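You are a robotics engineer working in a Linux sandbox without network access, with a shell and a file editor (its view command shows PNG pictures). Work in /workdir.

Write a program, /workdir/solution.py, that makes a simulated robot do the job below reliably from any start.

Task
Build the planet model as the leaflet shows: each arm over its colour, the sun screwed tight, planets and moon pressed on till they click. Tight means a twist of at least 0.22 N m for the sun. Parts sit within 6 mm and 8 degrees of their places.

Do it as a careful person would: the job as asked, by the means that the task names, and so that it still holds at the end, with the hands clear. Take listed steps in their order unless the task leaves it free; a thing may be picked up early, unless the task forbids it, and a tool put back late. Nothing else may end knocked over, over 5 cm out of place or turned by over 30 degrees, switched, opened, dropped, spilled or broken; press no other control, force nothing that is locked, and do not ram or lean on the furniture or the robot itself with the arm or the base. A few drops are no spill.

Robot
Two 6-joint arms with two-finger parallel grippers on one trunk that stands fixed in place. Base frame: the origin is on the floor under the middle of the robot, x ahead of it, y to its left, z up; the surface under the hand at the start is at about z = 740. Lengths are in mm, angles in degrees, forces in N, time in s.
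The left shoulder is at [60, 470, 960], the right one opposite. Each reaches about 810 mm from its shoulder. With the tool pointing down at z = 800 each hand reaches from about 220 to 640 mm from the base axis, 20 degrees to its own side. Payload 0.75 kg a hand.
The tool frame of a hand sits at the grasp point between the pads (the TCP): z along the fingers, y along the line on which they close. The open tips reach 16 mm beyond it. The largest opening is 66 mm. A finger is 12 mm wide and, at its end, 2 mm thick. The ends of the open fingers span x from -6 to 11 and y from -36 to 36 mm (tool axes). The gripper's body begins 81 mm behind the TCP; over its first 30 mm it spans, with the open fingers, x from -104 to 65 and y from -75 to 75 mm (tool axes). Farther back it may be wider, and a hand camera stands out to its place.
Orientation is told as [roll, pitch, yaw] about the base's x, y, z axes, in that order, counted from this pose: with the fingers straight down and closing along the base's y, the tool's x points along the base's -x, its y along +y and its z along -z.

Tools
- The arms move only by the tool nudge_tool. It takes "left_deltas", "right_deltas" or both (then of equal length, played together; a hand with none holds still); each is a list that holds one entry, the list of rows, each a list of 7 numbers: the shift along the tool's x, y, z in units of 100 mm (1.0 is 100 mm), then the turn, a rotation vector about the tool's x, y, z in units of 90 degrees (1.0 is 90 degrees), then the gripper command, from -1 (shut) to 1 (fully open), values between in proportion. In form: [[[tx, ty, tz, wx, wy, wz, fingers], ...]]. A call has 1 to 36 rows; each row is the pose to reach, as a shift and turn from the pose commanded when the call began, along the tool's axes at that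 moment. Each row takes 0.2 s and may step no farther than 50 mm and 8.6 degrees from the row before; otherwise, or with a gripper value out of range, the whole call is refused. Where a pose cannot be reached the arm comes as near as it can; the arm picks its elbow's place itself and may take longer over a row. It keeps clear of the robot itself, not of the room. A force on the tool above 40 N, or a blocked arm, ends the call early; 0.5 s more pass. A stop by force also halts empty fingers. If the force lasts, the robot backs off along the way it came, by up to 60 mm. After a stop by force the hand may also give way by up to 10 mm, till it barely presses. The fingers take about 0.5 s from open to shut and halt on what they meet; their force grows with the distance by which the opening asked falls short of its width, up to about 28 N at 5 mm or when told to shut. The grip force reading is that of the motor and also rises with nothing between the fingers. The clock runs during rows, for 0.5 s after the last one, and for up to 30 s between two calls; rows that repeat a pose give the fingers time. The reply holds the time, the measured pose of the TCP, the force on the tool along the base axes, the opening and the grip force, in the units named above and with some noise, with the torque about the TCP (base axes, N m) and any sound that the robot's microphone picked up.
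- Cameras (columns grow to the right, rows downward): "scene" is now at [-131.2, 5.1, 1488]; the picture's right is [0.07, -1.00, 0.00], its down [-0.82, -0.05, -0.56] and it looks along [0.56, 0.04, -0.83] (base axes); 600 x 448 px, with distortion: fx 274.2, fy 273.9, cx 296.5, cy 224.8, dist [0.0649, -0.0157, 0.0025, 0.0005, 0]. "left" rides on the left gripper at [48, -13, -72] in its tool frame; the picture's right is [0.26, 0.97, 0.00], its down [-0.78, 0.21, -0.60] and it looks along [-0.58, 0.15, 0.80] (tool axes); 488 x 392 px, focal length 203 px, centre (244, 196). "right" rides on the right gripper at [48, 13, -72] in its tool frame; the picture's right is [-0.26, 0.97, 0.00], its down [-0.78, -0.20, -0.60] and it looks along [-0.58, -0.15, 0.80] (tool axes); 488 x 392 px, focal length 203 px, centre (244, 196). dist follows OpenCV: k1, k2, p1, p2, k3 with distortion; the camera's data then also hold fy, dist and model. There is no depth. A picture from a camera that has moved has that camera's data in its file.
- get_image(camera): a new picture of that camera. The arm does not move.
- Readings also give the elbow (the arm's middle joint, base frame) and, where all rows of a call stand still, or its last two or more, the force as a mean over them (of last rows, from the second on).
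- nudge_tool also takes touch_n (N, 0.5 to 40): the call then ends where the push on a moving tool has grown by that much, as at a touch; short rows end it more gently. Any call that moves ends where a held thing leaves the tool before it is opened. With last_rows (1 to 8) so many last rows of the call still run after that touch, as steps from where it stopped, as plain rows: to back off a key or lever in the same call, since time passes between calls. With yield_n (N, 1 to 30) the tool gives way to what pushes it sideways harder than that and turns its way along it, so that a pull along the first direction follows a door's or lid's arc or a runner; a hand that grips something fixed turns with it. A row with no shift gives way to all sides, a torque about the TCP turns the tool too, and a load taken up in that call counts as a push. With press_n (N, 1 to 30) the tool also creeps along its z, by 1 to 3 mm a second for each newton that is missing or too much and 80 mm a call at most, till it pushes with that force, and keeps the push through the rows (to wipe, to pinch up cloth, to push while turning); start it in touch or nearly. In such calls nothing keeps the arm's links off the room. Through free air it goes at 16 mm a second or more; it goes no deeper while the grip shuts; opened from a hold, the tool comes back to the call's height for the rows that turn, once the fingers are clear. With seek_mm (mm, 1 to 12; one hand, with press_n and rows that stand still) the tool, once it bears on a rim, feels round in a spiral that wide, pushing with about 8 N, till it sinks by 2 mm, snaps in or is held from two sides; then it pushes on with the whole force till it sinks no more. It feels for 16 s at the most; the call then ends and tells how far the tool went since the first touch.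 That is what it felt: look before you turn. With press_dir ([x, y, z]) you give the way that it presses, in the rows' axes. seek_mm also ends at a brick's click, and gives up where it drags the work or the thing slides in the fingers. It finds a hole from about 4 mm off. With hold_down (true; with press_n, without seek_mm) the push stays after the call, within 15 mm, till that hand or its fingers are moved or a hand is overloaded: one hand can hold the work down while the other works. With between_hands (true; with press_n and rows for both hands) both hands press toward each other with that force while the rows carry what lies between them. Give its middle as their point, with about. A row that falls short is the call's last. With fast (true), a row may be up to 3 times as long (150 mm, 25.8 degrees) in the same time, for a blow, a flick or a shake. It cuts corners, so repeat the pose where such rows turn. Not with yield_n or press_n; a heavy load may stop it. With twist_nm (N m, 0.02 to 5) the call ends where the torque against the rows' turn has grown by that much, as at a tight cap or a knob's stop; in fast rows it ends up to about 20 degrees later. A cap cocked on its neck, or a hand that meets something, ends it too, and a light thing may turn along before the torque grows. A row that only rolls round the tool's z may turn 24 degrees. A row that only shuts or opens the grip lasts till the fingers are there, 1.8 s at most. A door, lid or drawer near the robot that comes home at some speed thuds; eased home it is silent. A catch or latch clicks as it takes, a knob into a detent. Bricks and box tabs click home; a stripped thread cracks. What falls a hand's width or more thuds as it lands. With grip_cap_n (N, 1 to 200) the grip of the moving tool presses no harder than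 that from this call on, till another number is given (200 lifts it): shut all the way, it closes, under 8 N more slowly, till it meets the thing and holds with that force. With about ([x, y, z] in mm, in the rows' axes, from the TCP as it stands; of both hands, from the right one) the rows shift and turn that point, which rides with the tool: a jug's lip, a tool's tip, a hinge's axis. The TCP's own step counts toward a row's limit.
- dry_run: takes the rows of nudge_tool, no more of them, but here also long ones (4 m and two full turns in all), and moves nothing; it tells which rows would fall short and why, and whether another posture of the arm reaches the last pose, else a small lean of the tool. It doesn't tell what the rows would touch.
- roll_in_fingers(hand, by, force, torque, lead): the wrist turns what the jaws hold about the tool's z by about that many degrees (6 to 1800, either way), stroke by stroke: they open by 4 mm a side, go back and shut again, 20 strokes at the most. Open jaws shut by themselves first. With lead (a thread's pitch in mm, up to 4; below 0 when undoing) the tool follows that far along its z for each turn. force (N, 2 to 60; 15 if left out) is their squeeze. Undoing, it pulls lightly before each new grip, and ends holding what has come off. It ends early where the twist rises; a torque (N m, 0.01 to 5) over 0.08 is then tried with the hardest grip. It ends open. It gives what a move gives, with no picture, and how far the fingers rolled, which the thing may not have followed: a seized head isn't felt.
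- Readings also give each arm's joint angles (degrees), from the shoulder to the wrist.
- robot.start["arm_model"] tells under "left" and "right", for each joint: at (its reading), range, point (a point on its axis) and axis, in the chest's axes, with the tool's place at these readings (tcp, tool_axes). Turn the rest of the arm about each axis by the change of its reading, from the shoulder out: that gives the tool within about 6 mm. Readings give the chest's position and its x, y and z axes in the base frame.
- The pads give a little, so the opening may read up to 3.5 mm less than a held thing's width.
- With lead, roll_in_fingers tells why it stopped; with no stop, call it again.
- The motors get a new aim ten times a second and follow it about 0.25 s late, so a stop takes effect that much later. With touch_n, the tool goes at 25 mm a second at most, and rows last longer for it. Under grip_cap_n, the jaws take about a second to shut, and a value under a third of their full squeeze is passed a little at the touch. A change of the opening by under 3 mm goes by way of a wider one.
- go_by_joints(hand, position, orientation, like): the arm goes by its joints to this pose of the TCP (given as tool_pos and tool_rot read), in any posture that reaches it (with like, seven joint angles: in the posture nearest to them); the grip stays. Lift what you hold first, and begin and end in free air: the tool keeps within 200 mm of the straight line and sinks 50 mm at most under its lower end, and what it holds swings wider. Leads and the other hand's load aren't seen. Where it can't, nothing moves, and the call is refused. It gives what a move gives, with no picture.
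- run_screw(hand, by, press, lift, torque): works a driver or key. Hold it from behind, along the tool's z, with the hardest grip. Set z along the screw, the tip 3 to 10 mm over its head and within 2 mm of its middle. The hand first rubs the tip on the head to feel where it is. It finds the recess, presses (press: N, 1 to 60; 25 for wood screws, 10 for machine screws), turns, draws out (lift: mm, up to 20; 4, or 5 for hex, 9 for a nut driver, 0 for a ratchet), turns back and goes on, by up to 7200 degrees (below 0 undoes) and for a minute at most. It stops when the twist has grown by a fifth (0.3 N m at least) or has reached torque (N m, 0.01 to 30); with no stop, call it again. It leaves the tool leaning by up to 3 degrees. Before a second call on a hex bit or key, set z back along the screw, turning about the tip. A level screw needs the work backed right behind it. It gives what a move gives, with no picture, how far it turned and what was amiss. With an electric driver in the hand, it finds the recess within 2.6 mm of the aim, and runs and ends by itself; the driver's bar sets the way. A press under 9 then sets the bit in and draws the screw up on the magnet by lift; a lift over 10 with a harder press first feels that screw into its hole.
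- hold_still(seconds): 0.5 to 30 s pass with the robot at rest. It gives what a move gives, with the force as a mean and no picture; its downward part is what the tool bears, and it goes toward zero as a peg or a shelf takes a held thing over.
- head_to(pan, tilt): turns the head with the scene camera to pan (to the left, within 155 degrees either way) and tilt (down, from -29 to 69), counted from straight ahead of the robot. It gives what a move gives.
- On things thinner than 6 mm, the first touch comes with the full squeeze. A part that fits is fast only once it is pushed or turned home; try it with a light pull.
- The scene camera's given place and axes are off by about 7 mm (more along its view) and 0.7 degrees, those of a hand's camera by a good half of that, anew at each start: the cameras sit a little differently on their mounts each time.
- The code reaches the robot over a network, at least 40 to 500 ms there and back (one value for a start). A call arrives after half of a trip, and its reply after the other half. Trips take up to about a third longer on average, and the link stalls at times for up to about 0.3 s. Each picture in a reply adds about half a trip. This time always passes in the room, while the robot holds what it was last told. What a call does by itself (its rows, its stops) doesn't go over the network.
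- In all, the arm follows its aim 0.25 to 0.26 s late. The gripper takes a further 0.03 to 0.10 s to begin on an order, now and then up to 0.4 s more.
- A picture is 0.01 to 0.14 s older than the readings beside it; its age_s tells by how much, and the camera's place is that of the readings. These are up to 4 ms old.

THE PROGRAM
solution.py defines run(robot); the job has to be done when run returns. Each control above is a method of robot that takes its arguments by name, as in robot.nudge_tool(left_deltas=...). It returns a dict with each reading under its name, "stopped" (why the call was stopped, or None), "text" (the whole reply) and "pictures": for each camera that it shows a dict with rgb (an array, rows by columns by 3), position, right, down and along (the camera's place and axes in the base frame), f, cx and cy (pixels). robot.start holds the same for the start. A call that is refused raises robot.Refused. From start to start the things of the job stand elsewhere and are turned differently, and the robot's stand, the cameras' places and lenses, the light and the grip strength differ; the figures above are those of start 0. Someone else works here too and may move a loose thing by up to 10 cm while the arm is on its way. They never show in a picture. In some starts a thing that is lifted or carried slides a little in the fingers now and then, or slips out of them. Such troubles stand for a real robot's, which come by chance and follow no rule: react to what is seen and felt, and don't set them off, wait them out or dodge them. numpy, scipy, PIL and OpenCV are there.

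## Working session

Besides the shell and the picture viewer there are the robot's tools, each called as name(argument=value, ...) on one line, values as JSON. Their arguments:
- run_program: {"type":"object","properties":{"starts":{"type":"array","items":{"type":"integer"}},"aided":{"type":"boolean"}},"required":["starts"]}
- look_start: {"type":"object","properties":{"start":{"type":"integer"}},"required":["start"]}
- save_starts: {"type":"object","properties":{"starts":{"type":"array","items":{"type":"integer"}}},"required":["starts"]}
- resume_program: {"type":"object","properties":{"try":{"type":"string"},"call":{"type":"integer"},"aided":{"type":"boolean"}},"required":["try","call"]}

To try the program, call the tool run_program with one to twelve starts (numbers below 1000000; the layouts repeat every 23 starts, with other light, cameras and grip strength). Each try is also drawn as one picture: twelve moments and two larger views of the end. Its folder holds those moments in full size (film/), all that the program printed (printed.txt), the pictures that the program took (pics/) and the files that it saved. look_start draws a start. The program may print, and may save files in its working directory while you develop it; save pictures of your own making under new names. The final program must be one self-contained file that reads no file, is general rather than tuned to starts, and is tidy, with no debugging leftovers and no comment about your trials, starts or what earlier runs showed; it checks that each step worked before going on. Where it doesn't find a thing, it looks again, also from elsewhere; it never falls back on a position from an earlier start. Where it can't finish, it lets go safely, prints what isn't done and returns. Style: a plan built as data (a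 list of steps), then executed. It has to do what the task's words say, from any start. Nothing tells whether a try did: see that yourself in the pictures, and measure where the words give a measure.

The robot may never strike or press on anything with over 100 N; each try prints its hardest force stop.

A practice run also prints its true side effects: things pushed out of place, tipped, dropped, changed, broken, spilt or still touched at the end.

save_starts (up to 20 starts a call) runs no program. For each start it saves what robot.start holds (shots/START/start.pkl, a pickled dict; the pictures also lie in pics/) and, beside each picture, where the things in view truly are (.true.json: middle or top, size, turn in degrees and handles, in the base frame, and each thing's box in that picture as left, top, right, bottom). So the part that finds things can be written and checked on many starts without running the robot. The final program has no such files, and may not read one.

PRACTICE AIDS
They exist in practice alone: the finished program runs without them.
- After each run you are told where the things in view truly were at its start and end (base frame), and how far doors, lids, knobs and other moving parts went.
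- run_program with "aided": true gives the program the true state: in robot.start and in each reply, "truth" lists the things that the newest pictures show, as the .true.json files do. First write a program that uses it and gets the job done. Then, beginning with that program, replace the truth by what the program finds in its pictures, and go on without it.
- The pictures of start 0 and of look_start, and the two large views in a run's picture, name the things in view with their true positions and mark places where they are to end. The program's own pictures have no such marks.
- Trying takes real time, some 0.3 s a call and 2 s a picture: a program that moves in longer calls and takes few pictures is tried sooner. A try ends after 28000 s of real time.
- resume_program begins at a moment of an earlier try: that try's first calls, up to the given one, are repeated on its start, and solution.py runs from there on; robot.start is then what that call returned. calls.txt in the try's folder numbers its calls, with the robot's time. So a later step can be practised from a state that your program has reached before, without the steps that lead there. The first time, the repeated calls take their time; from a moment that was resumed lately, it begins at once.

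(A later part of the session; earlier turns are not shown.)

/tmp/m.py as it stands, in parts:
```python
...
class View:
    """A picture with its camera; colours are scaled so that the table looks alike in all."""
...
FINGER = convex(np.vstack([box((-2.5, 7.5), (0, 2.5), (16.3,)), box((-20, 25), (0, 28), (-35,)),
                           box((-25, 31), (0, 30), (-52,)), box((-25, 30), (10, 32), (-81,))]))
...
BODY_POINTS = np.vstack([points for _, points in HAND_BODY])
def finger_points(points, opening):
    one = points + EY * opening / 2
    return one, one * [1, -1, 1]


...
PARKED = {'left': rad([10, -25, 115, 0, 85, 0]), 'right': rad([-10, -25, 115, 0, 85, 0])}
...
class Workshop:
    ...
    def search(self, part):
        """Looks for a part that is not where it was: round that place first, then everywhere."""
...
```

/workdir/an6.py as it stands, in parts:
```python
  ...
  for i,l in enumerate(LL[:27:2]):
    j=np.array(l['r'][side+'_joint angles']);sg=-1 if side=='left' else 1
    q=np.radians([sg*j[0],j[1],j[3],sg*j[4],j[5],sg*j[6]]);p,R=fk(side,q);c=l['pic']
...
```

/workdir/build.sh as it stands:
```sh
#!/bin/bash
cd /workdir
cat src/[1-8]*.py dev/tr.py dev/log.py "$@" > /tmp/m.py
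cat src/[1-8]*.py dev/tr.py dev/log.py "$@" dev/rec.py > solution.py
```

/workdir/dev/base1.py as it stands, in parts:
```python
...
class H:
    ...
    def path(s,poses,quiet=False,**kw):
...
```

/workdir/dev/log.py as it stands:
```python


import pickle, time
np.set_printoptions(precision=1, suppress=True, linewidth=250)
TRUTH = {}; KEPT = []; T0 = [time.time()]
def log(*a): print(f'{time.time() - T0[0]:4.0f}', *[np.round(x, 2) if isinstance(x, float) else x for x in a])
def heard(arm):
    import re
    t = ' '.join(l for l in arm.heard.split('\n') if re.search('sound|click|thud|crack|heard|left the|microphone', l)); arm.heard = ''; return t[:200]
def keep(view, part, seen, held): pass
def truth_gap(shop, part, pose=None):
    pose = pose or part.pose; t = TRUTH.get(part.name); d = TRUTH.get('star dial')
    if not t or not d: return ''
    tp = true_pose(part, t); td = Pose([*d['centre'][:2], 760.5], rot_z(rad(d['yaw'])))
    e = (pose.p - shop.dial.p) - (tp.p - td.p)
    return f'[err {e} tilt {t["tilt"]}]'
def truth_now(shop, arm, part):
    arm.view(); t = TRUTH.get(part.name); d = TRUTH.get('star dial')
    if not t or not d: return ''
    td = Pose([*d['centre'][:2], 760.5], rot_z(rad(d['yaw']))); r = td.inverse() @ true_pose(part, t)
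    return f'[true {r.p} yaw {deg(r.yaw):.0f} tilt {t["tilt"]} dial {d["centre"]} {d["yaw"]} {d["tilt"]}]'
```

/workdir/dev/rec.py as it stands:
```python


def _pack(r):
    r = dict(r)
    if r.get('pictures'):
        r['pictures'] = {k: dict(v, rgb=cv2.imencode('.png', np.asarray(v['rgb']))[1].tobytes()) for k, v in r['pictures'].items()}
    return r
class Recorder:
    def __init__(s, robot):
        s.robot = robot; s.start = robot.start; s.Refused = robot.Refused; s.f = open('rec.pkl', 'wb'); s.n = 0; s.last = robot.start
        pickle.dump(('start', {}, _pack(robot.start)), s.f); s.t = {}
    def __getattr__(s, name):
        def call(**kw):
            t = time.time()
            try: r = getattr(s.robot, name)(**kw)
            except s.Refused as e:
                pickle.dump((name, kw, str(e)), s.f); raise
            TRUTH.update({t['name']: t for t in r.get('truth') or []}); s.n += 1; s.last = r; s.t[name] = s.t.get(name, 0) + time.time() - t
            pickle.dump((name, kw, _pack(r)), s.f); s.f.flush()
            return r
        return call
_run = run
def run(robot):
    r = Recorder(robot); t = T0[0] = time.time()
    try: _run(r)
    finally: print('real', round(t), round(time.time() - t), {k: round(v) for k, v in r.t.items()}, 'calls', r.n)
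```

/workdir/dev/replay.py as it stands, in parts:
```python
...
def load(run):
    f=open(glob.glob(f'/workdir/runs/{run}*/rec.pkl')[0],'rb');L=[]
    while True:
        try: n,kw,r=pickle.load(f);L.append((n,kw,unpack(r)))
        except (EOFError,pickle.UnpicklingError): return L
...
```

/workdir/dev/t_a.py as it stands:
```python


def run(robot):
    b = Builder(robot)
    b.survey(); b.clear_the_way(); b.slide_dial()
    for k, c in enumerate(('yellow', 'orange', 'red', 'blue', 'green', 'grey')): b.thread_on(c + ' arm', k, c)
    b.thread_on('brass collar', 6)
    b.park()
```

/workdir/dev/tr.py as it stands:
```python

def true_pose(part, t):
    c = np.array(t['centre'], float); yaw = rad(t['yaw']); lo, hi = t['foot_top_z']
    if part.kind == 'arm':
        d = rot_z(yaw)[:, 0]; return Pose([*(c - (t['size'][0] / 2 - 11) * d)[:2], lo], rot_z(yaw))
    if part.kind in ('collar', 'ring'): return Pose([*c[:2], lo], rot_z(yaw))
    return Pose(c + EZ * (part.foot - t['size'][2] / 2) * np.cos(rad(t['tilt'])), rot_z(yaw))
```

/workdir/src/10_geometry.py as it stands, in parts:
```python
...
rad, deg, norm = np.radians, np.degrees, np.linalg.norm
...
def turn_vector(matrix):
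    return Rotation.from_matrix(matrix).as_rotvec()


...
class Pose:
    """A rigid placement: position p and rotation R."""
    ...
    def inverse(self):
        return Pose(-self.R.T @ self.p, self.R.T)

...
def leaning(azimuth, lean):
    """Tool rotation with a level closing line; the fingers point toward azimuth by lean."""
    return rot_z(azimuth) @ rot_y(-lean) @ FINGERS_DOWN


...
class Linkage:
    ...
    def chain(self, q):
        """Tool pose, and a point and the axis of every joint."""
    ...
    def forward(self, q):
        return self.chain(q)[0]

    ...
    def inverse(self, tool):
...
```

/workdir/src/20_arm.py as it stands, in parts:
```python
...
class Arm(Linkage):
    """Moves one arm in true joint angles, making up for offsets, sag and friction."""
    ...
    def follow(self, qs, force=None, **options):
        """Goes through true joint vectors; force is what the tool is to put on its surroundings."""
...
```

```bash
cd /workdir; ./build.sh dev/t_a.py; cat > /tmp/lint.py <<'E'
import ast,sys,builtins,symtable
src=open(sys.argv[1]).read()
top=symtable.symtable(src,'m','exec')
defined={s.get_name() for s in top.get_symbols() if s.is_assigned() or s.is_imported() or s.is_namespace()}|set(dir(builtins))
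used=set()
def walk(t):
    for s in t.get_symbols():
        if s.is_referenced() and (s.is_global() or t is top):
            used.add(s.get_name())
            if s.get_name() not in defined: print('undefined',s.get_name(),'in',t.get_name())
        elif t is not top and t.get_type()=='function' and s.is_local() and not s.is_referenced() and not s.get_name().startswith(('_','.')) and not any(s.get_name() in [x.get_name() for x in c.get_symbols()] for c in t.get_children()): print('unused local',s.get_name(),'in',t.get_name())
    for c in t.get_children(): walk(c)
walk(top)
print('unused globals',sorted(defined-used-set(dir(builtins))))
tree=ast.parse(src); attrs={n.attr for n in ast.walk(tree) if isinstance(n,ast.Attribute) and isinstance(n.ctx,ast.Load)}
print('unused methods',[f.name for c in ast.walk(tree) if isinstance(c,ast.ClassDef) for f in c.body if isinstance(f,ast.FunctionDef) and f.name not in attrs and not f.name.startswith('__')])
E
cp /tmp/lint.py dev/lint.py; python3 dev/lint.py /tmp/m.py; cat ds.py lay.py
```

```text
unused local push in dip
unused local low in dip
unused local y in box
unused local z in box
unused local radius in prism
unused local low in prism
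unused local high in prism
unused local x in prism
unused local kin in likeness
unused local normals in refit
unused local here in refit
unused local points in best_views
unused local evidence in best_matches
unused local yaw in footprint
unused local views in lying_pose
unused local hold in holds
unused local swings in vantages
unused local rolls in vantages
unused local room in vantages
unused local toward in vantages
unused local turns in vantages
unused local views in identify
unused local area in identify
unused local taken in identify
unused local grid in trim_clutter
unused local self in reach_down
unused local self in held_pose
unused local self in let_go
unused local count in free_spots
unused local keep_out in set_aside
unused local self in in_the_way
unused local room in slide_dial
unused local arm in lambda
unused local self in feel_in
unused local hi in true_pose
unused local view in keep
unused local part in keep
unused local seen in keep
unused local held in keep
unused local shop in truth_now
unused globals ['EX', 'KEPT', 'STUD', '_', 'field', 'pickle', 'run']
unused methods []
# cached calibrated datasets
import sys,time,pickle,os;sys.path[:0]=['/tmp','dev'];import m;from m import *;from replay import *
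np.set_printoptions(precision=2,suppress=True,linewidth=200)
RUNS=['012_start3','012_start10','012_start18','014_start24','014_start29','014_start34','014_start42']
def data(run):
    L=load(run)
    class Rb: start=L[0][2]
    arms={s:Arm(Rb,s) for s in('left','right')};T={};V=[]
    for n,kw,r in L[1:]:
        if isinstance(r,str): continue
        for k,t in things(r).items(): T.setdefault(k,t)
        if n=='nudge_tool':
            for a in arms.values(): a.reply=r
        for c,pic in r['pictures'].items():
            if c=='scene': scene=View(pic)
            else: a=arms[c];V.append(View(pic,a,a.nominal.inverse(read_camera(pic)@a.given_mount.inverse())))
    t=T['star dial'];dial=Pose([*t['centre'][:2],760.5],rot_z(rad(t['yaw'])));f=f'/workdir/v/cal_{run}.pkl'
    if not os.path.exists(f):
        S=[]
        for v in V[:34]:
            d,sc=spot_dial(v,dial.p,70,dial.yaw+rad([-12,-8,-4,0,4,8,12]));d,k=fit_dial(v,d,False)
            if k>100:S.append((v,v.pose.inverse()@d,0))
        (d,),g=calibrate(list(arms.values()),S,[dial])
        pickle.dump(([(a.offset,a.mount.p,a.mount.R,a.base.p,a.base.R) for a in arms.values()],d.p,d.R),open(f,'wb'))
    A,p,R=pickle.load(open(f,'rb'));d=Pose(p,R)
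    for a,(o,mp,mR,bp,bR) in zip(arms.values(),A): a.offset=o;a.mount=Pose(mp,mR);a.base=Pose(bp,bR)
    for v in V:v.locate()
    return scene,V,d,T,arms,d.p-dial.p
def crop(v,centre,size_mm,out=240,draw=()):
    "view re-aimed at a point, with world z up"
    z=unit(centre-v.pose.p);x=unit(np.cross(z,EZ));y=np.cross(z,x)
    g=(np.mgrid[:out,:out][::-1].transpose(1,2,0)/out-.5)*size_mm
    im=v.colours(v.project(centre+g[...,:1]*x+g[...,1:]*y),cv2.INTER_CUBIC).clip(0,255).astype('u1')[...,::-1].copy()
    D=norm(centre-v.pose.p)
    for pts in draw:
        r=pts-v.pose.p;uv=(np.c_[r@x,r@y]/(r@z)[:,None]*D/size_mm+.5)*out
        cv2.polylines(im,[(cv2.convexHull(uv.astype('f4'))*16).astype('i4')],True,(255,255,0),1,cv2.LINE_AA,4)
    return im
def sheet(ims,cols,f):
    ims=list(ims)
    while len(ims)%cols: ims.append(ims[0]*0)
    cv2.imwrite(f,np.vstack([np.hstack(ims[i:i+cols]) for i in range(0,len(ims),cols)]))

def shown(v,part,pose,size=None,out=200,label=''):
    c=pose(np.array([0,0,6.]) if part.kind in('arm','collar') else np.zeros(3));size=size or part.radius*2+25
    im=crop(v,c,size,out);z=unit(c-v.pose.p);x=unit(np.cross(z,EZ));y=np.cross(z,x);D=norm(c-v.pose.p)
    o=outline(v,part,pose)
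    if len(o[0]):
        r=pose(o[0])-v.pose.p;uv=(np.c_[r@x,r@y]/(r@z)[:,None]*D/size+.5)*out
        for u in uv: cv2.circle(im,tuple((u*8).astype(int).tolist()),6,(255,255,0),-1,cv2.LINE_AA,3)
    cv2.putText(im,label,(2,12),0,.4,(255,255,255),1,cv2.LINE_AA);return im
from ds import *
from ls_truth import truth
def layout(s):
    T=truth(s);parts=make_parts()
    for n,p in parts.items():
        if n in T:
            p.pose=true_pose(p,T[n])
            if T[n]['tilt']>10: p.pose.R=p.pose.R@rot_y(rad(T[n]['tilt']));p.pose.p[2]=740+p.radius
    t=T['star dial'];dial=Pose([*t['centre'][:2],760.5],rot_z(rad(t['yaw'])))
    r=parts['planet ring'].pose.p;B=[Pose([r[0],r[1]+560,740]),Pose([r[0],r[1],740])]
    g=board_ground(B)
    for p in parts.values():
        if p.pose and p.pose.tilt>.1: p.pose.p[2]+=min(g(p.pose.p)-740,6)
    return parts,dial,B
ORDER=[c+' arm' for c in 'yellow orange red blue green grey'.split()]+['brass collar','sun','green planet','grey planet','white moon','blue planet','yellow planet','orange planet','red planet','planet ring']
```

run_program(starts=[0,24,25,30], aided=true)

```text
start 0: the program crashed; ended at 306 s after 152 calls; force stops 0; side effects: none; picture: runs/015_start0/film.png
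truly, at the start (base frame, mm): star dial middle [527.0, 41.0, 802.0], turned -85.0 degrees; yellow arm middle [527.0, 367.0, 799.0], turned 1.0 degrees; orange arm middle [501.0, 266.0, 791.0], turned 97.0 degrees; red arm middle [616.0, 251.0, 791.0], turned 90.0 degrees; blue arm middle [320.0, 214.0, 780.0], turned -50.0 degrees; green arm middle [480.0, 406.0, 778.0], turned 1.0 degrees; grey arm middle [381.0, 97.0, 768.0], turned 92.0 degrees; planet ring middle [520.0, -250.0, 757.0], turned -90.0 degrees; brass collar middle [370.0, 452.0, 747.0], turned 51.0 degrees; yellow planet middle [381.0, -198.0, 761.0], turned -169.0 degrees; orange planet middle [379.0, -324.0, 764.0], turned -66.0 degrees; red planet middle [567.0, -171.0, 758.0], turned 145.0 degrees; blue planet middle [374.0, -119.0, 754.0], turned -28.0 degrees; white moon middle [569.0, -223.0, 756.0], turned 166.0 degrees; green planet middle [593.0, -346.0, 760.0], turned 19.0 degrees; grey planet middle [333.0, -90.0, 751.0], turned -16.0 degrees
truly, at the end (base frame, mm): star dial middle [327.0, 8.0, 802.0], turned -85.0 degrees; yellow arm middle [527.0, 367.0, 799.0], turned 1.0 degrees; orange arm middle [501.0, 266.0, 791.0], turned 97.0 degrees; red arm middle [616.0, 251.0, 791.0], turned 90.0 degrees; blue arm middle [320.0, 214.0, 780.0], turned -50.0 degrees; green arm middle [480.0, 406.0, 778.0], turned 1.0 degrees; grey arm middle [365.0, 273.0, 768.0], turned 114.0 degrees; planet ring middle [520.0, -250.0, 757.0], turned -90.0 degrees; brass collar middle [370.0, 452.0, 747.0], turned 51.0 degrees; yellow planet middle [381.0, -198.0, 761.0], turned -169.0 degrees; orange planet middle [379.0, -324.0, 764.0], turned -66.0 degrees; red planet middle [567.0, -171.0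, 758.0], turned 145.0 degrees; blue planet middle [374.0, -119.0, 754.0], turned -28.0 degrees; white moon middle [569.0, -223.0, 756.0], turned 166.0 degrees; green planet middle [593.0, -346.0, 760.0], turned 19.0 degrees; grey planet middle [299.0, -120.0, 751.0], turned -5.0 degrees
 178 site [325.   10.  760.5] 2.4
 179 plan grey planet right 3.6 [ 57.  37.  95. -10.  45.  64.] [ 59.  30. 108. -10.  37.  55.] lean 8
 198   seen [-0.2  0.3 -0.5] [0. 0.] 0.75 [err [ 0.8  0.3 -0.3] tilt 0]
 200    dip [-1.   0.   0.4]
 201   grip 13.5 [ 3.5 -0.  10.3]
 206   held [0. 0. 0.] [0. 0. 0.] 0
 212   down [ 1.2  0.6 -0.1] [-0.1 -1.9 11.4]
 219 plan grey arm left 4.7 [-51.  47.  77.   0.  57.   7.] [-35.  28. 114.   0.  38.  -0.] lean 0
 231   seen [ 0.3 -0.1 -1. ] [91.3  0. ] 0.66 [err [ 0.6  0.4 -0.5] tilt 0]
 233    dip [ 0.1 -0.3  1.9]
 235    dip [-1.8  0.5 -1.3]
 237    dip [-0.5 -0.2  0.6]
 238   grip 21.0 [ 3.1  0.1 18.7]
 243   held [-0.5  0.3 -0.1] [-0.5  2.6 -0.8] 0.63
 252   down [ 2.1 -3.5  1.5] [ 2.  -1.3  6.4]
 259 slide left 1.0 [-42.  59.  42.  -4.  65.  14.] [-61.  36.  86.   2.  44.  -7.]
 263   dial 122 [ 0.4 -0.1  0. ] 0.02
 268    dip [-1.3  0.2  4. ]
 275   slid 9.8 [-1.4 -2.7  0.6] [11.1 -3.9 -0.9]
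 279   dial 119 [0.2 0.5 0. ] -0.42
real 1797906361 356 {'nudge_tool': 261, 'head_to': 2, 'get_image': 58} calls 152
Traceback (most recent call last):
  File "solution.py", line 1600, in run
    try: _run(r)
         ~~~~^^^
  File "solution.py", line 1572, in run
    b.survey(); b.clear_the_way(); b.slide_dial()
                                   ~~~~~~~~~~~~^^
  File "solution.py", line 1486, in slide_dial
    self.sight_dial(arm, 7, (135, 180))
    ~~~~~~~~~~~~~~~^^^^^^^^^^^^^^^^^^^^
  File "solution.py", line 1178, in sight_dial
    view = self.look(arm, q)
  File "solution.py", line 1156, in look
    self.travel(arm, q)
    ~~~~~~~~~~~^^^^^^^^
  File "solution.py", line 1136, in travel
    arm.follow(legs, hold=hold, step=30 if load else 44)
    ~~~~~~~~~~^^^^^^^^^^^^^^^^^^^^^^^^^^^^^^^^^^^^^^^^^^
  File "solution.py", line 274, in follow
    self.send(commands, **options)
    ~~~~~~~~~^^^^^^^^^^^^^^^^^^^^^
  File "solution.py", line 262, in send
    self.note(self.robot.nudge_tool(**{self.side + '_deltas': [deltas]}, **options))
    ~~~~~~~~~^^^^^^^^^^^^^^^^^^^^^^^^^^^^^^^^^^^^^^^^^^^^^^^^^^^^^^^^^^^^^^^^^^^^^^^
  File "solution.py", line 228, in note
    raise Trouble(f'the {self.side} arm stopped early ({reply["stopped"] or "out of reach"})')
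<run_path>.Trouble: the right arm stopped early (out of reach)

start 24: the program crashed; ended at 239 s after 119 calls; force stops 0; side effects: none; picture: runs/015_start24/film.png
truly, at the start (base frame, mm): star dial middle [575.0, -20.0, 802.0], turned -90.0 degrees; yellow arm middle [563.0, 320.0, 799.0], turned 0.0 degrees; orange arm middle [420.0, 330.0, 785.0], turned 68.0 degrees; red arm middle [394.0, 124.0, 785.0], turned -10.0 degrees; blue arm middle [346.0, -96.0, 780.0], turned -16.0 degrees; green arm middle [774.0, 267.0, 772.0], turned -89.0 degrees; grey arm middle [547.0, 264.0, 774.0], turned 143.0 degrees; planet ring middle [570.0, -300.0, 757.0], turned -90.0 degrees; brass collar middle [348.0, 212.0, 747.0], turned 151.0 degrees; yellow planet middle [532.0, -223.0, 767.0], turned 154.0 degrees; orange planet middle [716.0, -146.0, 764.0], turned -17.0 degrees; red planet middle [505.0, -154.0, 752.0], turned -54.0 degrees; blue planet middle [664.0, -154.0, 754.0], turned 101.0 degrees; white moon middle [660.0, -336.0, 756.0], turned -129.0 degrees; green planet middle [463.0, -185.0, 760.0], turned -3.0 degrees; grey planet middle [388.0, -469.0, 751.0], turned -84.0 degrees
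truly, at the end (base frame, mm): star dial middle [337.0, -7.0, 802.0], turned -90.0 degrees; yellow arm middle [563.0, 320.0, 799.0], turned 0.0 degrees; orange arm middle [420.0, 330.0, 785.0], turned 68.0 degrees; red arm middle [394.0, 124.0, 785.0], turned -10.0 degrees; blue arm middle [327.0, -180.0, 780.0], turned -135.0 degrees; green arm middle [774.0, 267.0, 772.0], turned -89.0 degrees; grey arm middle [547.0, 264.0, 774.0], turned 143.0 degrees; planet ring middle [570.0, -300.0, 757.0], turned -90.0 degrees; brass collar middle [348.0, 212.0, 747.0], turned 151.0 degrees; yellow planet middle [532.0, -223.0, 767.0], turned 154.0 degrees; orange planet middle [716.0, -146.0, 764.0], turned -17.0 degrees; red planet middle [505.0, -154.0, 752.0], turned -54.0 degrees; blue planet middle [664.0, -154.0, 754.0], turned 101.0 degrees; white moon middle [660.0, -336.0, 756.0], turned -129.0 degrees; green planet middle [463.0, -185.0, 760.0], turned -3.0 degrees; grey planet middle [388.0, -469.0, 751.0], turned -84.0 degrees
 [ 0.9  0.1 -0.3] tilt 0]
 181 found grey planet [ 397.9 -471.9  754.4] [0. 0.] 0.76 [err [ 2.7 -1.5 -0.5] tilt 0]
 181 found white moon [ 669.3 -337.4  759. ] [0. 0.] 0.72 [err [ 2.1 -0.  -1. ] tilt 0]
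 181 found orange planet [ 725.9 -146.5  765.3] [0. 0.] 0.71 [err [ 2.7  0.9 -2.7] tilt 0]
 182 site [345.  -10.  760.5] 1.47
 183 plan blue arm right 2.4 [ 58.  37.  94.  -1.  48. -75.] [46. 37. 95. -0. 48. 30.] lean 0
 198   seen [-0.2  0.2  0.7] [-15.8   0. ] 0.85 [err [ 0.7 -1.1  0.8] tilt 0]
 200    dip [ 2.  -2.1  0.7]
 202    dip [-1.6 -0.1  0.4]
 204    dip [ 1.   0.2 -0.6]
 206   grip 21.2 [ 1.4 -0.2 19.9]
 211   held [-0.9 -0.6 -1. ] [ 0.2 -0.3 -0.3] 0.75
 224   down [2.5 0.8 2.2] [-0.5 -0.4 13.9]
 230 slide right 1.0 [ 50.  63.  40. -44.  52.  70.] [ 73.  41.  86. -58.  53. 110.]
 234   dial 41 [ 0.2 -0.2  0. ] -0.13
 238    dip [ 1.1 -1.5  7.7]
 239    dip [-1.5  1.2 -2.1]
 246   slid 9.7 [-1.7  1.4  0.2] [10.3  4.9 -2.6]
 252   dial 35 [ 0.3 -0.4  0. ] 0.09
real 1797906359 285 {'nudge_tool': 203, 'head_to': 2, 'get_image': 52} calls 119
Traceback (most recent call last):
  File "solution.py", line 1600, in run
    try: _run(r)
         ~~~~^^^
  File "solution.py", line 1572, in run
    b.survey(); b.clear_the_way(); b.slide_dial()
                                   ~~~~~~~~~~~~^^
  File "solution.py", line 1486, in slide_dial
    self.sight_dial(arm, 7, (135, 180))
    ~~~~~~~~~~~~~~~^^^^^^^^^^^^^^^^^^^^
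  File "solution.py", line 1178, in sight_dial
    view = self.look(arm, q)
  File "solution.py", line 1156, in look
    self.travel(arm, q)
    ~~~~~~~~~~~^^^^^^^^
  File "solution.py", line 1136, in travel
    arm.follow(legs, hold=hold, step=30 if load else 44)
    ~~~~~~~~~~^^^^^^^^^^^^^^^^^^^^^^^^^^^^^^^^^^^^^^^^^^
  File "solution.py", line 274, in follow
    self.send(commands, **options)
    ~~~~~~~~~^^^^^^^^^^^^^^^^^^^^^
  File "solution.py", line 262, in send
    self.note(self.robot.nudge_tool(**{self.side + '_deltas': [deltas]}, **options))
    ~~~~~~~~~^^^^^^^^^^^^^^^^^^^^^^^^^^^^^^^^^^^^^^^^^^^^^^^^^^^^^^^^^^^^^^^^^^^^^^^
  File "solution.py", line 228, in note
    raise Trouble(f'the {self.side} arm stopped early ({reply["stopped"] or "out of reach"})')
<run_path>.Trouble: the right arm stopped early (out of reach)

start 25: the program crashed; ended at 336 s after 156 calls; force stops 0; side effects: none; picture: runs/015_start25/film.png
truly, at the start (base frame, mm): star dial middle [567.0, 46.0, 802.0], turned -88.0 degrees; yellow arm middle [513.0, 370.0, 799.0], turned 0.0 degrees; orange arm middle [314.0, -14.0, 785.0], turned -68.0 degrees; red arm middle [501.0, 233.0, 791.0], turned -36.0 degrees; blue arm middle [352.0, 307.0, 780.0], turned -130.0 degrees; green arm middle [466.0, 410.0, 778.0], turned 0.0 degrees; grey arm middle [611.0, 290.0, 774.0], turned -121.0 degrees; planet ring middle [517.0, -266.0, 757.0], turned -91.0 degrees; brass collar middle [416.0, 474.0, 747.0], turned 147.0 degrees; yellow planet middle [320.0, -222.0, 761.0], turned 102.0 degrees; orange planet middle [403.0, -340.0, 770.0], turned 99.0 degrees; red planet middle [609.0, -100.0, 752.0], turned -154.0 degrees; blue planet middle [617.0, -224.0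, 760.0], turned 2.0 degrees; white moon middle [444.0, -96.0, 750.0], turned -16.0 degrees; green planet middle [436.0, -58.0, 754.0], turned 89.0 degrees; grey planet middle [517.0, -83.0, 751.0], turned 109.0 degrees
truly, at the end (base frame, mm): star dial middle [323.0, 17.0, 802.0], turned -88.0 degrees; yellow arm middle [513.0, 370.0, 799.0], turned 0.0 degrees; orange arm middle [450.0, -456.0, 785.0], turned -142.0 degrees; red arm middle [501.0, 233.0, 791.0], turned -36.0 degrees; blue arm middle [352.0, 307.0, 780.0], turned -130.0 degrees; green arm middle [466.0, 410.0, 778.0], turned 0.0 degrees; grey arm middle [611.0, 290.0, 774.0], turned -121.0 degrees; planet ring middle [517.0, -266.0, 757.0], turned -91.0 degrees; brass collar middle [416.0, 474.0, 747.0], turned 147.0 degrees; yellow planet middle [320.0, -222.0, 761.0], turned 102.0 degrees; orange planet middle [403.0, -340.0, 770.0], turned 99.0 degrees; red planet middle [609.0, -100.0, 752.0], turned -154.0 degrees; blue planet middle [617.0, -224.0, 760.0], turned 2.0 degrees; white moon middle [444.0, -96.0, 750.0], turned -16.0 degrees; green planet middle [370.0, -120.0, 754.0], turned -13.0 degrees; sun middle [442.0, -221.0, 779.0], turned -101.0 degrees
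   0.  69. -16.] [ 7. 36. 98. -0. 46.  0.] lean 0
 211   seen [-0.6  0.4 -0.6] [-68.   0.] 0.86 [err [0.5 0.7 0.2] tilt 0]
 213    dip [-0.3 -1.3  2.2]
 215    dip [ 3.2 -0.9  3.6]
 218    dip [-3.1  1.  -2.1]
 220    dip [-0.8  0.  -3.1]
 221    dip [ 0.1 -0.3 -0.2]
 222   grip 21.0 [ 2.4  0.4 19.5]
 228   held [ 2.1  0.1 -1.3] [2.1 0.8 0.3] 0.83
 242   down [3.  3.3 0.7] [-2.2 -0.8 12.7]
 249 plan green planet right 2.8 [ 44.  49.  72.  14.  49. -54.] [ 54.  36.  97. -21.  42.  81.] lean 15
 258   seen [-1.   0.4 -0.4] [0. 0.] 0.82 [err [-0.2  0.8 -1.2] tilt 0]
 260    dip [-0.5 -1.3  1. ]
 263    dip [-0.7 -0.4 -1. ]
 264   grip 18.3 [3.5 0.5 9.1]
 269   held [1.1 0.1 0.2] [-0.6  1.1 -0. ] 0.68
 277   down [ 0.9  0.9 -0.6] [0.  0.6 9.9]
 284 slide left 1.0 [-38.  63.  39.  -9.  57.  24.] [-60.  34.  96.   2.  28.  -4.]
 291   dial 103 [-0.1 -0.1  0. ] 0.03
 296    dip [1.  1.1 3.1]
 305   slid 9.5 [-3.1 -1.6  0.3] [ 9.5 -4.1 -1.7]
 311   dial 103 [0.9 0.1 0. ] -0.05
real 1797906360 378 {'nudge_tool': 285, 'head_to': 2, 'get_image': 60} calls 156
Traceback (most recent call last):
  File "solution.py", line 1600, in run
    try: _run(r)
         ~~~~^^^
  File "solution.py", line 1572, in run
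    b.survey(); b.clear_the_way(); b.slide_dial()
                                   ~~~~~~~~~~~~^^
  File "solution.py", line 1486, in slide_dial
    self.sight_dial(arm, 7, (135, 180))
    ~~~~~~~~~~~~~~~^^^^^^^^^^^^^^^^^^^^
  File "solution.py", line 1178, in sight_dial
    view = self.look(arm, q)
  File "solution.py", line 1156, in look
    self.travel(arm, q)
    ~~~~~~~~~~~^^^^^^^^
  File "solution.py", line 1136, in travel
    arm.follow(legs, hold=hold, step=30 if load else 44)
    ~~~~~~~~~~^^^^^^^^^^^^^^^^^^^^^^^^^^^^^^^^^^^^^^^^^^
  File "solution.py", line 274, in follow
    self.send(commands, **options)
    ~~~~~~~~~^^^^^^^^^^^^^^^^^^^^^
  File "solution.py", line 262, in send
    self.note(self.robot.nudge_tool(**{self.side + '_deltas': [deltas]}, **options))
    ~~~~~~~~~^^^^^^^^^^^^^^^^^^^^^^^^^^^^^^^^^^^^^^^^^^^^^^^^^^^^^^^^^^^^^^^^^^^^^^^
  File "solution.py", line 228, in note
    raise Trouble(f'the {self.side} arm stopped early ({reply["stopped"] or "out of reach"})')
<run_path>.Trouble: the right arm stopped early (out of reach)

start 30: the program crashed; ended at 554 s after 252 calls; force stops 0; side effects: none; picture: runs/015_start30/film.png
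truly, at the start (base frame, mm): star dial middle [525.0, -70.0, 802.0], turned -90.0 degrees; yellow arm middle [513.0, 270.0, 799.0], turned 0.0 degrees; orange arm middle [498.0, 150.0, 791.0], turned 0.0 degrees; red arm middle [388.0, 385.0, 785.0], turned -121.0 degrees; blue arm middle [381.0, 78.0, 780.0], turned -20.0 degrees; green arm middle [231.0, 141.0, 772.0], turned -132.0 degrees; grey arm middle [458.0, 190.0, 774.0], turned 0.0 degrees; planet ring middle [520.0, -350.0, 757.0], turned -90.0 degrees; brass collar middle [583.0, 98.0, 753.0], turned -38.0 degrees; yellow planet middle [639.0, -203.0, 761.0], turned 180.0 degrees; orange planet middle [372.0, -53.0, 764.0], turned 76.0 degrees; red planet middle [485.0, -268.0, 758.0], turned -15.0 degrees; blue planet middle [327.0, -199.0, 754.0], turned -128.0 degrees; white moon middle [335.0, -469.0, 750.0], turned 76.0 degrees; green planet middle [459.0, -369.0, 760.0], turned -113.0 degrees; grey planet middle [622.0, -353.0, 757.0], turned 29.0 degrees
truly, at the end (base frame, mm): star dial middle [324.0, -20.0, 802.0], turned -90.0 degrees; yellow arm middle [513.0, 270.0, 799.0], turned 0.0 degrees; orange arm middle [498.0, 150.0, 791.0], turned 0.0 degrees; red arm middle [388.0, 385.0, 785.0], turned -121.0 degrees; blue arm middle [359.0, 155.0, 780.0], turned 101.0 degrees; green arm middle [231.0, 141.0, 772.0], turned -132.0 degrees; grey arm middle [458.0, 190.0, 774.0], turned 0.0 degrees; planet ring middle [520.0, -350.0, 757.0], turned -90.0 degrees; brass collar middle [583.0, 98.0, 753.0], turned -38.0 degrees; yellow planet middle [639.0, -203.0, 761.0], turned 180.0 degrees; orange planet middle [318.0, 129.0, 764.0], turned 143.0 degrees; red planet middle [485.0,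 -268.0, 758.0], turned -15.0 degrees; blue planet middle [327.0, -199.0, 754.0], turned -128.0 degrees; white moon middle [335.0, -469.0, 750.0], turned 76.0 degrees; green planet middle [459.0, -369.0, 760.0], turned -113.0 degrees; grey planet middle [622.0, -353.0, 757.0], turned 29.0 degrees

 423 plan blue arm left 3.6 [-50.  42.  86.   0.  52.   0.] [-50.  42.  86.  -0.  52.   0.] lean 0
 429   seen [-0.2  0.5  0.1] [99.7  0.5] 0.9 [err [1.3 2.4 1. ] tilt 0]
 432    dip [-1.7  0.5 -0.8]
 433    dip [ 0.  -0.8  1. ]
 435   grip 21.0 [ 2.5  0.8 18.3]
 440   held [-1.8  0.1 -0. ] [  1.2 -12.    5.3] 0.61
 447   down [ 2.7 -3.8  3.5] [-2.2  3.1  8.7]
 452 plan blue arm left 3.5 [-50.  42.  86.  -0.  51.  -0.] [-50.  42.  86.  -0.  52.   0.] lean 0
 459   seen [ 1.5 -4.7 -0.1] [103.6   1.1] 0.88 [err [1.2 2.7 2.4] tilt 0]
 462    dip [-1.8  0.7 -0.6]
 463    dip [ 0.1 -1.6  0.3]
 465    dip [ 0.5  0.4 -0.4]
 466   grip 21.2 [ 2.2 -0.4 19.7]
 471   held [-1.2  0.3 -1.4] [-0.5  0.2 -0.4] 0.74
 478   down [ 1.1 -0.8  3. ] [-1.6  3.2  9.9]
 484 slide right 1.0 [ 39.  53.  52.   5.  61. -22.] [60. 34. 88. -1. 43.  1.]
 491   dial 101 [0.1 0.2 0. ] 0.02
 495    dip [-0.1 -0.7  3.3]
 501   slid 9.8 [-0.1  2.   0.7] [10.9  3.8  0.4]
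 507   dial 101 [0.5 0.  0. ] -0.07
real 1797906362 569 {'nudge_tool': 447, 'head_to': 2, 'get_image': 87} calls 252
Traceback (most recent call last):
  File "solution.py", line 1600, in run
    try: _run(r)
         ~~~~^^^
  File "solution.py", line 1572, in run
    b.survey(); b.clear_the_way(); b.slide_dial()
                                   ~~~~~~~~~~~~^^
  File "solution.py", line 1486, in slide_dial
    self.sight_dial(arm, 7, (135, 180))
    ~~~~~~~~~~~~~~~^^^^^^^^^^^^^^^^^^^^
  File "solution.py", line 1178, in sight_dial
    view = self.look(arm, q)
  File "solution.py", line 1156, in look
    self.travel(arm, q)
    ~~~~~~~~~~~^^^^^^^^
  File "solution.py", line 1136, in travel
    arm.follow(legs, hold=hold, step=30 if load else 44)
    ~~~~~~~~~~^^^^^^^^^^^^^^^^^^^^^^^^^^^^^^^^^^^^^^^^^^
  File "solution.py", line 274, in follow
    self.send(commands, **options)
    ~~~~~~~~~^^^^^^^^^^^^^^^^^^^^^
  File "solution.py", line 262, in send
    self.note(self.robot.nudge_tool(**{self.side + '_deltas': [deltas]}, **options))
    ~~~~~~~~~^^^^^^^^^^^^^^^^^^^^^^^^^^^^^^^^^^^^^^^^^^^^^^^^^^^^^^^^^^^^^^^^^^^^^^^
  File "solution.py", line 228, in note
    raise Trouble(f'the {self.side} arm stopped early ({reply["stopped"] or "out of reach"})')
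<run_path>.Trouble: the left arm stopped early (out of reach)
```

```bash
cd /workdir; cat > /tmp/q.py <<'E'
import sys;sys.path[:0]=['/tmp','dev'];from m import *;from replay import *
for s in (0,24,25,30):
    L=load(f'015_start{s}/'[:-1]);n,kw,r=L[-1];side=[k for k in kw if 'deltas' in k][0][:-7]
    print(s,len(kw[side+'_deltas'][0]),r['text'][:700].replace('\n',' | '),r[side+'_joint angles'],L[-3][2][side+'_joint angles'] if side+'_joint angles' in L[-3][2] else '')
E
python3 /tmp/q.py; grep -v found runs/015_start30/printed.txt | head -70
```

```text
0 20 clock: 306.4 | left_tool_pos: [302.6, 512.1, 1065.1] | left_tool_rot: [-1.4, -7.7, 9.9] | left_ft_force: [0.9, 0.5, -0.4] | left_torque: [-0.01, 0.01, -0.01] | left_gripper_width: 65.6 | left_grasp_force: 0.1 | left_joint angles: [-11.2, -26.4, 0.0, 114.9, 1.6, 83.9, -1.5] | left_elbow: [-20.7, 452.9, 1253.9] | right_tool_pos: [171.6, -11.0, 851.4] | right_tool_rot: [-35.6, 45.0, 146.1] | right_ft_force: [1.6, 4.4, 2.2] | right_torque: [0.08, 0.42, -0.4] | right_gripper_width: 65.5 | right_grasp_force: 0.1 | right_joint angles: [96.5, 33.6, 0.0, 101.0, -66.3, 63.0, -22.5] | right_elbow: [35.6, -257.4, 1176.5] | right hand out of reach, approached as far as the arm can: row 1 (row 1: the arm would meet the robot's body; short [96.5, 33.6, 0.0, 101.0, -66.3, 63.0, -22.5] [96.5, 33.7, 0.0, 100.9, -66.3, 63.1, -22.5]
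24 10 clock: 238.7 | left_tool_pos: [294.1, 511.5, 1061.9] | left_tool_rot: [-1.4, -5.7, 10.1] | left_ft_force: [0.8, 0.7, 0.2] | left_torque: [0.0, 0.01, 0.03] | left_gripper_width: 66.0 | left_grasp_force: 0.1 | left_joint angles: [-11.4, -26.8, 0.0, 115.6, 1.6, 85.5, -1.5] | left_elbow: [-21.0, 455.8, 1253.7] | right_tool_pos: [249.6, -120.8, 853.7] | right_tool_rot: [-24.2, 44.9, 163.9] | right_ft_force: [0.8, 1.0, 2.8] | right_torque: [0.02, 0.11, 0.06] | right_gripper_width: 65.9 | right_grasp_force: 0.0 | right_joint angles: [81.9, 16.3, 0.0, 129.6, -81.7, 44.7, -24.3] | right_elbow: [79.1, -330.5, 1233.1] | right hand out of reach, approached as far as the arm can: row 7 (row 7: the arm would meet the robot's body; short b [81.9, 16.3, 0.0, 129.6, -81.7, 44.7, -24.3] [60.1, 9.6, 0.0, 108.3, 0.4, 38.8, -98.8]
25 21 clock: 335.9 | left_tool_pos: [299.8, 506.5, 1066.1] | left_tool_rot: [-4.1, -6.4, 12.4] | left_ft_force: [0.9, 0.3, 0.1] | left_torque: [0.02, -0.02, -0.01] | left_gripper_width: 65.7 | left_grasp_force: 0.0 | left_joint angles: [-12.0, -26.4, 0.0, 114.7, 4.1, 85.3, 0.0] | left_elbow: [-18.4, 453.1, 1256.2] | right_tool_pos: [173.6, -2.7, 860.8] | right_tool_rot: [-38.1, 40.2, 141.3] | right_ft_force: [-1.3, 12.3, 6.0] | right_torque: [-0.12, -0.12, -0.02] | right_gripper_width: 64.4 | right_grasp_force: 0.2 | right_joint angles: [95.6, 32.7, 0.0, 98.9, -63.8, 62.4, -20.9] | right_elbow: [36.5, -258.9, 1180.3] | right hand out of reach, approached as far as the arm can: row 2 (row 2: the arm would meet the robot's body; sho [95.6, 32.7, 0.0, 98.9, -63.8, 62.4, -20.9] [96.8, 34.1, 0.0, 98.6, -68.2, 63.7, -21.8]
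30 21 clock: 554.1 | left_tool_pos: [197.6, 158.2, 839.7] | left_tool_rot: [22.3, 9.3, 130.9] | left_ft_force: [-0.2, -4.0, 5.4] | left_torque: [-0.25, 0.07, 0.3] | left_gripper_width: 66.2 | left_grasp_force: 0.0 | left_joint angles: [53.8, 7.9, 0.0, 131.2, 38.4, 35.9, 152.3] | left_elbow: [119.3, 388.1, 1247.3] | left hand out of reach, approached as far as the arm can: row 15 (row 15: the arm would meet the robot's body; short by 11.0 mm and 10.0 degrees) | right_tool_pos: [301.5, -516.7, 1066.0] | right_tool_rot: [-1.8, -7.3, -8.8] | right_ft_force: [2.1, -0.3, -0.9] | right_torque: [-0.01, -0.08, 0.02] | right_gripper_width: 65.8 | right_grasp_force: 0.0 | right_joint angles: [-9.6, -26.3, 0.0, 114.6, -1.7, 84.4, -0.6] | righ [53.8, 7.9, 0.0, 131.2, 38.4, 35.9, 152.3] [42.2, 21.1, 0.0, 127.1, 114.8, 37.2, 163.7]
 181 calibrated 18 [0.2 0.3 0.3 0.1 0.1 0.1] [525.4 -71.  760.5] -90.65
 201 site [325.  -20.  760.5] 2.41
 202 plan blue arm left 2.7 [-54.  39.  91.  -0.  50.  -4.] [ -49.   41.   87.   -0.   51. -120.] lean 0
 231   seen [-0.3  0.2 -1. ] [-20.3   0. ] 0.87 [err [ 1.3  2.  -0.2] tilt 0]
 234    dip [-0.8  0.4  0.4]
 237   grip 20.9 [ 3.3 -0.4 18.9]
 242   held [-1.1 -0.   0.2] [-0.2  3.1 -0.6] 0.48
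 254   down [ 1.2 -2.1  0.8] [ 1.8 -1.4 10. ]
 260 plan blue arm left 2.2 [-50.  42.  86.   0.  52.  -0.] [-50.  42.  86.  -0.  52.   0.] lean 0
 271   seen [-0.3 -1.3  0.1] [99.8  0.5] 0.89 [err [ 1.5  1.6 -0.1] tilt 0]
 274    dip [-1.  -0.5 -0. ]
 275   grip 20.8 [ 3.6  0.5 19.3]
 281   held [-1.1  0.2 -0.3] [  0.8 -10.9   5. ] 0.61
 287   down [ 2.6 -2.7  2.9] [ 1.6 -0.2 16.2]
 293 plan blue arm left 2.1 [-50.  42.  85.   1.  52.  -0.] [-50.  42.  86.  -0.  52.   0.] lean 0
 301   seen [ 1.8 -4.8 -1.3] [101.4   0.7] 0.91 [err [1.1 2.4 0.5] tilt 0]
 304    dip [-1.8  0.2 -1. ]
 307    dip [ 0.6 -0.6  1. ]
 309   grip 21.2 [ 1.9  0.6 18.3]
 316   held [-0.4  0.3 -1.3] [-1.  -0.2  0.3] 0.75
 325   down [ 0.9 -0.8  2.4] [-1.5  1.3 10.7]
 332 plan blue arm left 2.1 [-50.  42.  86.   0.  52.   0.] [-50.  42.  86.  -0.  52.   0.] lean 0
 339   seen [-0.3  0.1 -0.2] [100.    0.3] 0.91 [err [1.2 2.3 1.2] tilt 0]
 342    dip [0.4 0.3 0.9]
 343   grip 21.3 [ 2.  -0.3 18.4]
 347   held [-1.5  0.2  0.1] [  1.2 -12.3   5.2] 0.6
 354   down [ 3.8 -3.5  4.1] [-2.7  4.5  7.8]
 359 plan orange planet left 4.7 [-59.  55.  57.  -0.  53.   1.] [-59.  30. 107.  22.  39. -83.] lean 15
 366   seen [-0.6 -0.2 -0.6] [0. 0.] 0.56 [err [ 0.3  1.8 -1.6] tilt 0]
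 368    dip [-0.9  1.1  1.6]
 370    dip [ 0.2 -0.1 -1. ]
 371   grip 38.5 [2.5 0.1 9.3]
 375   held [-2.   0.6  0.2] [ 0. -0. -0.] 0.59
 383   down [ 0.3 -1.  -0. ] [ 0.4 -1.9  1.7]
 387 plan blue arm left 3.5 [-50.  42.  86.   0.  52.   0.] [-50.  42.  86.  -0.  52.   0.] lean 0
 396   seen [ 1.6 -5.6 -2.4] [103.6   1. ] 0.94 [err [1.5 1.9 0.6] tilt 0]
 399    dip [-1.6 -0.  -0.2]
 401    dip [ 1.5 -0.1  0.5]
 403    dip [-0.6 -0.1 -1. ]
 404   grip 21.3 [ 3.2  0.1 20.3]
 410   held [-0.5  0.4 -1.7] [-0.7  1.  -0.6] 0.72
 417   down [ 1.  -2.   1.9] [-0.9 -1.5 12.9]
 423 plan blue arm left 3.6 [-50.  42.  86.   0.  52.   0.] [-50.  42.  86.  -0.  52.   0.] lean 0
 429   seen [-0.2  0.5  0.1] [99.7  0.5] 0.9 [err [1.3 2.4 1. ] tilt 0]
 432    dip [-1.7  0.5 -0.8]
 433    dip [ 0.  -0.8  1. ]
 435   grip 21.0 [ 2.5  0.8 18.3]
 440   held [-1.8  0.1 -0. ] [  1.2 -12.    5.3] 0.61
 447   down [ 2.7 -3.8  3.5] [-2.2  3.1  8.7]
 452 plan blue arm left 3.5 [-50.  42.  86.  -0.  51.  -0.] [-50.  42.  86.  -0.  52.   0.] lean 0
 459   seen [ 1.5 -4.7 -0.1] [103.6   1.1] 0.88 [err [1.2 2.7 2.4] tilt 0]
 462    dip [-1.8  0.7 -0.6]
 463    dip [ 0.1 -1.6  0.3]
 465    dip [ 0.5  0.4 -0.4]
 466   grip 21.2 [ 2.2 -0.4 19.7]
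 471   held [-1.2  0.3 -1.4] [-0.5  0.2 -0.4] 0.74
 478   down [ 1.1 -0.8  3. ] [-1.6  3.2  9.9]
 484 slide right 1.0 [ 39.  53.  52.   5.  61. -22.] [60. 34. 88. -1. 43.  1.]
 491   dial 101 [0.1 0.2 0. ] 0.02
 495    dip [-0.1 -0.7  3.3]
 501   slid 9.8 [-0.1  2.   0.7] [10.9  3.8  0.4]
 507   dial 101 [0.5 0.  0. ] -0.07
real 1797906362 569 {'nudge_tool': 447, 'head_to': 2, 'get_image': 87} calls 252
Traceback (most recent call last):
  File "solution.py", line 1600, in run
    try: _run(r)
```

View /workdir/runs/015_start30/film.png

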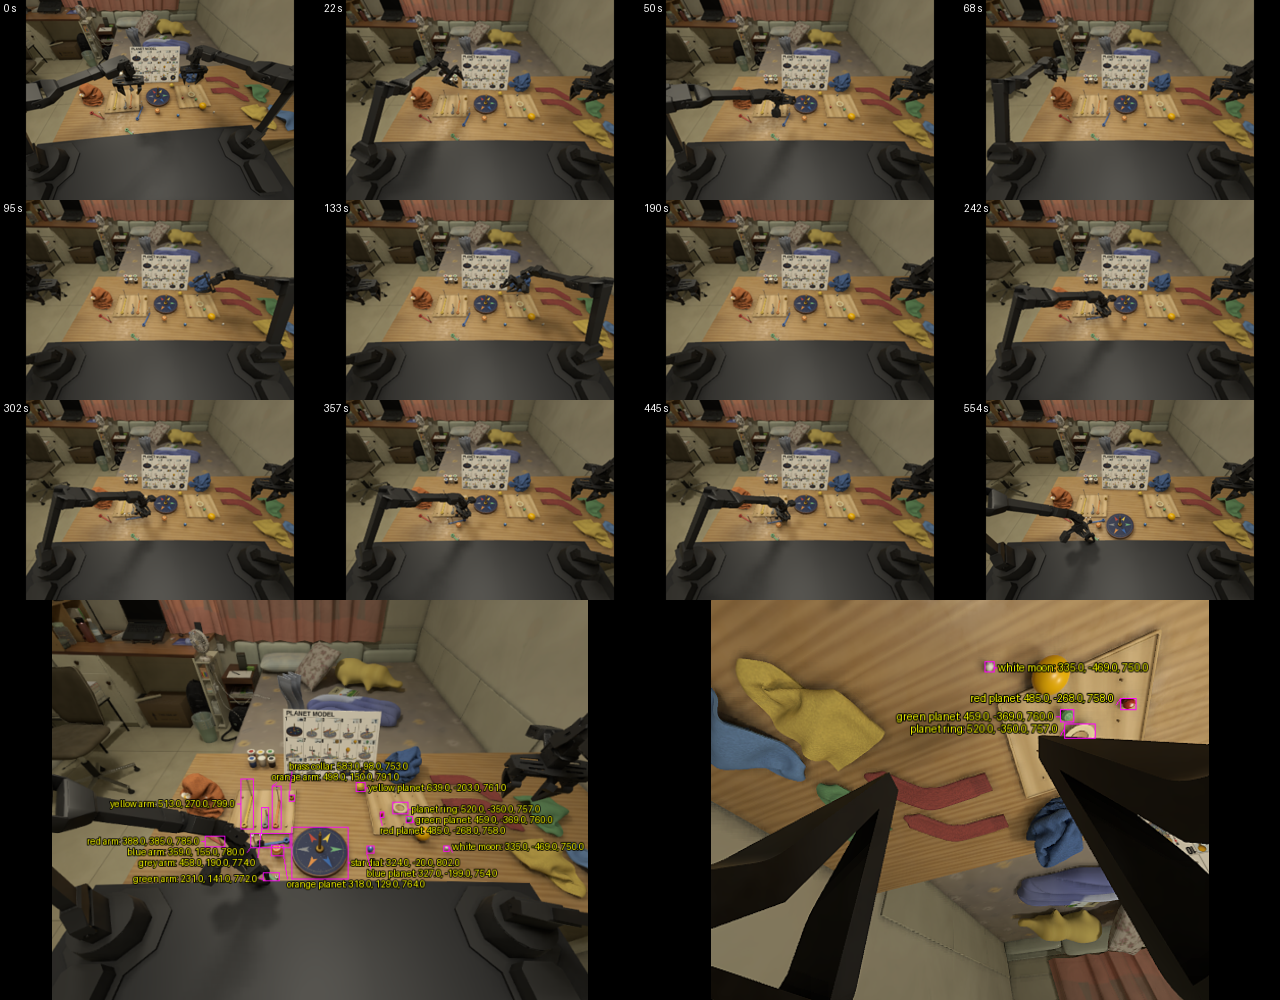

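```bash
cd /workdir; cat > dev/t_body.py <<'E'


def run(robot):
    import re
    arm = Arm(robot, 'right')
    arm.follow([PARKED['right']], hold=1); Arm(robot, 'left').follow([PARKED['left']], hold=1)
    arm.follow([arm.inverse(Pose([330, -150, 900], leaning(rad(40), 0)))], hold=1)
    origin = arm.nominal.forward(arm.command).inverse()
    def probe(poses):
        rows = []
        for g in poses:
            mv = origin @ g
            rows.append([*map(float, mv.p / 100), *map(float, deg(turn_vector(mv.R)) / 90), 1.])
        t = robot.dry_run(right_deltas=[rows])['text']
        m = re.search(r'row (\d+): ([^;]*)', t)
        return (int(m.group(1)) - 1, m.group(2)) if m else (None, t[:80])
    out = open('log.txt', 'w')
    for y, z, az, lean in [(0, 760, 0, 0), (0, 800, 0, 0), (0, 850, 0, 0), (0, 900, 0, 0), (0, 950, 0, 0), (0, 1000, 0, 0), (0, 1050, 0, 0),
                           (-200, 760, 0, 0), (-200, 850, 0, 0), (-200, 900, 0, 0), (-200, 950, 0, 0), (-100, 760, 90, 0), (-100, 850, 90, 0), (-100, 760, 170, 0), (-100, 850, 170, 0),
                           (-100, 760, 0, 20), (-100, 760, 0, 40), (-100, 760, 40, 40), (-100, 850, 0, 30), (0, 760, 90, 40), (0, 760, 60, 60), (-450, 760, 0, 0), (-450, 850, 0, 0)]:
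        poses = [Pose([x, y, z], leaning(rad(az), rad(lean))) for x in np.arange(330 + lean, 100, -8.)][:36]
        k, why = probe(poses)
        if k is None: print(y, z, az, lean, why, file=out); continue
        g = poses[max(k - 1, 0)]; pts = g(np.vstack([*finger_points(FINGER[1], 66), BODY_POINTS])); _, J, _ = arm.chain(arm.inverse(g))
        low = pts[pts[:, 2] < 965]
        print(y, z, az, lean, k, 'tcp x', g.p[0], why, 'min x', low[low[:, 0].argmin()] if len(low) else '', 'wrist', J[3], 'elbow', J[2], file=out)
E
./build.sh dev/t_body.py; python3 - <<'E'
import sys;sys.path[:0]=['/tmp','/workdir/dev'];from m import *;from replay import *
L=load('015_start30')
for n,kw,r in L:
    if n=='get_image' and 'scene' in r['pictures']:
        v=View(r['pictures']['scene']);cv2.imwrite('/workdir/v/a.png',cv2.resize(v.raw[...,::-1],None,fx=1.5,fy=1.5));break
g=v.raw.astype(float).sum(2)
for u in (150,300,450):
    col=v.raw[:,u].astype(int); vv=max(i for i in range(448) if col[i,0]>col[i,2]*1.5 and col[i,0]>80)
    d=v.pose.R@[(u-v.centre[0])/v.focal[0],(vv-v.centre[1])/v.focal[1],1]
    print(u,vv,[ (v.pose.p+d*(z-v.pose.p[2])/d[2]).round() for z in (740,900,930,960)])
E
```

```text
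150 316 [array([204., 428., 740.]), array([135., 338., 900.]), array([122., 321., 930.]), array([109., 304., 960.])]
300 314 [array([210., -11., 740.]), array([140.,  -9., 900.]), array([126.,  -8., 930.]), array([113.,  -8., 960.])]
450 314 [array([ 209., -451.,  740.]), array([ 139., -356.,  900.]), array([ 126., -338.,  930.]), array([ 113., -321.,  960.])]
```

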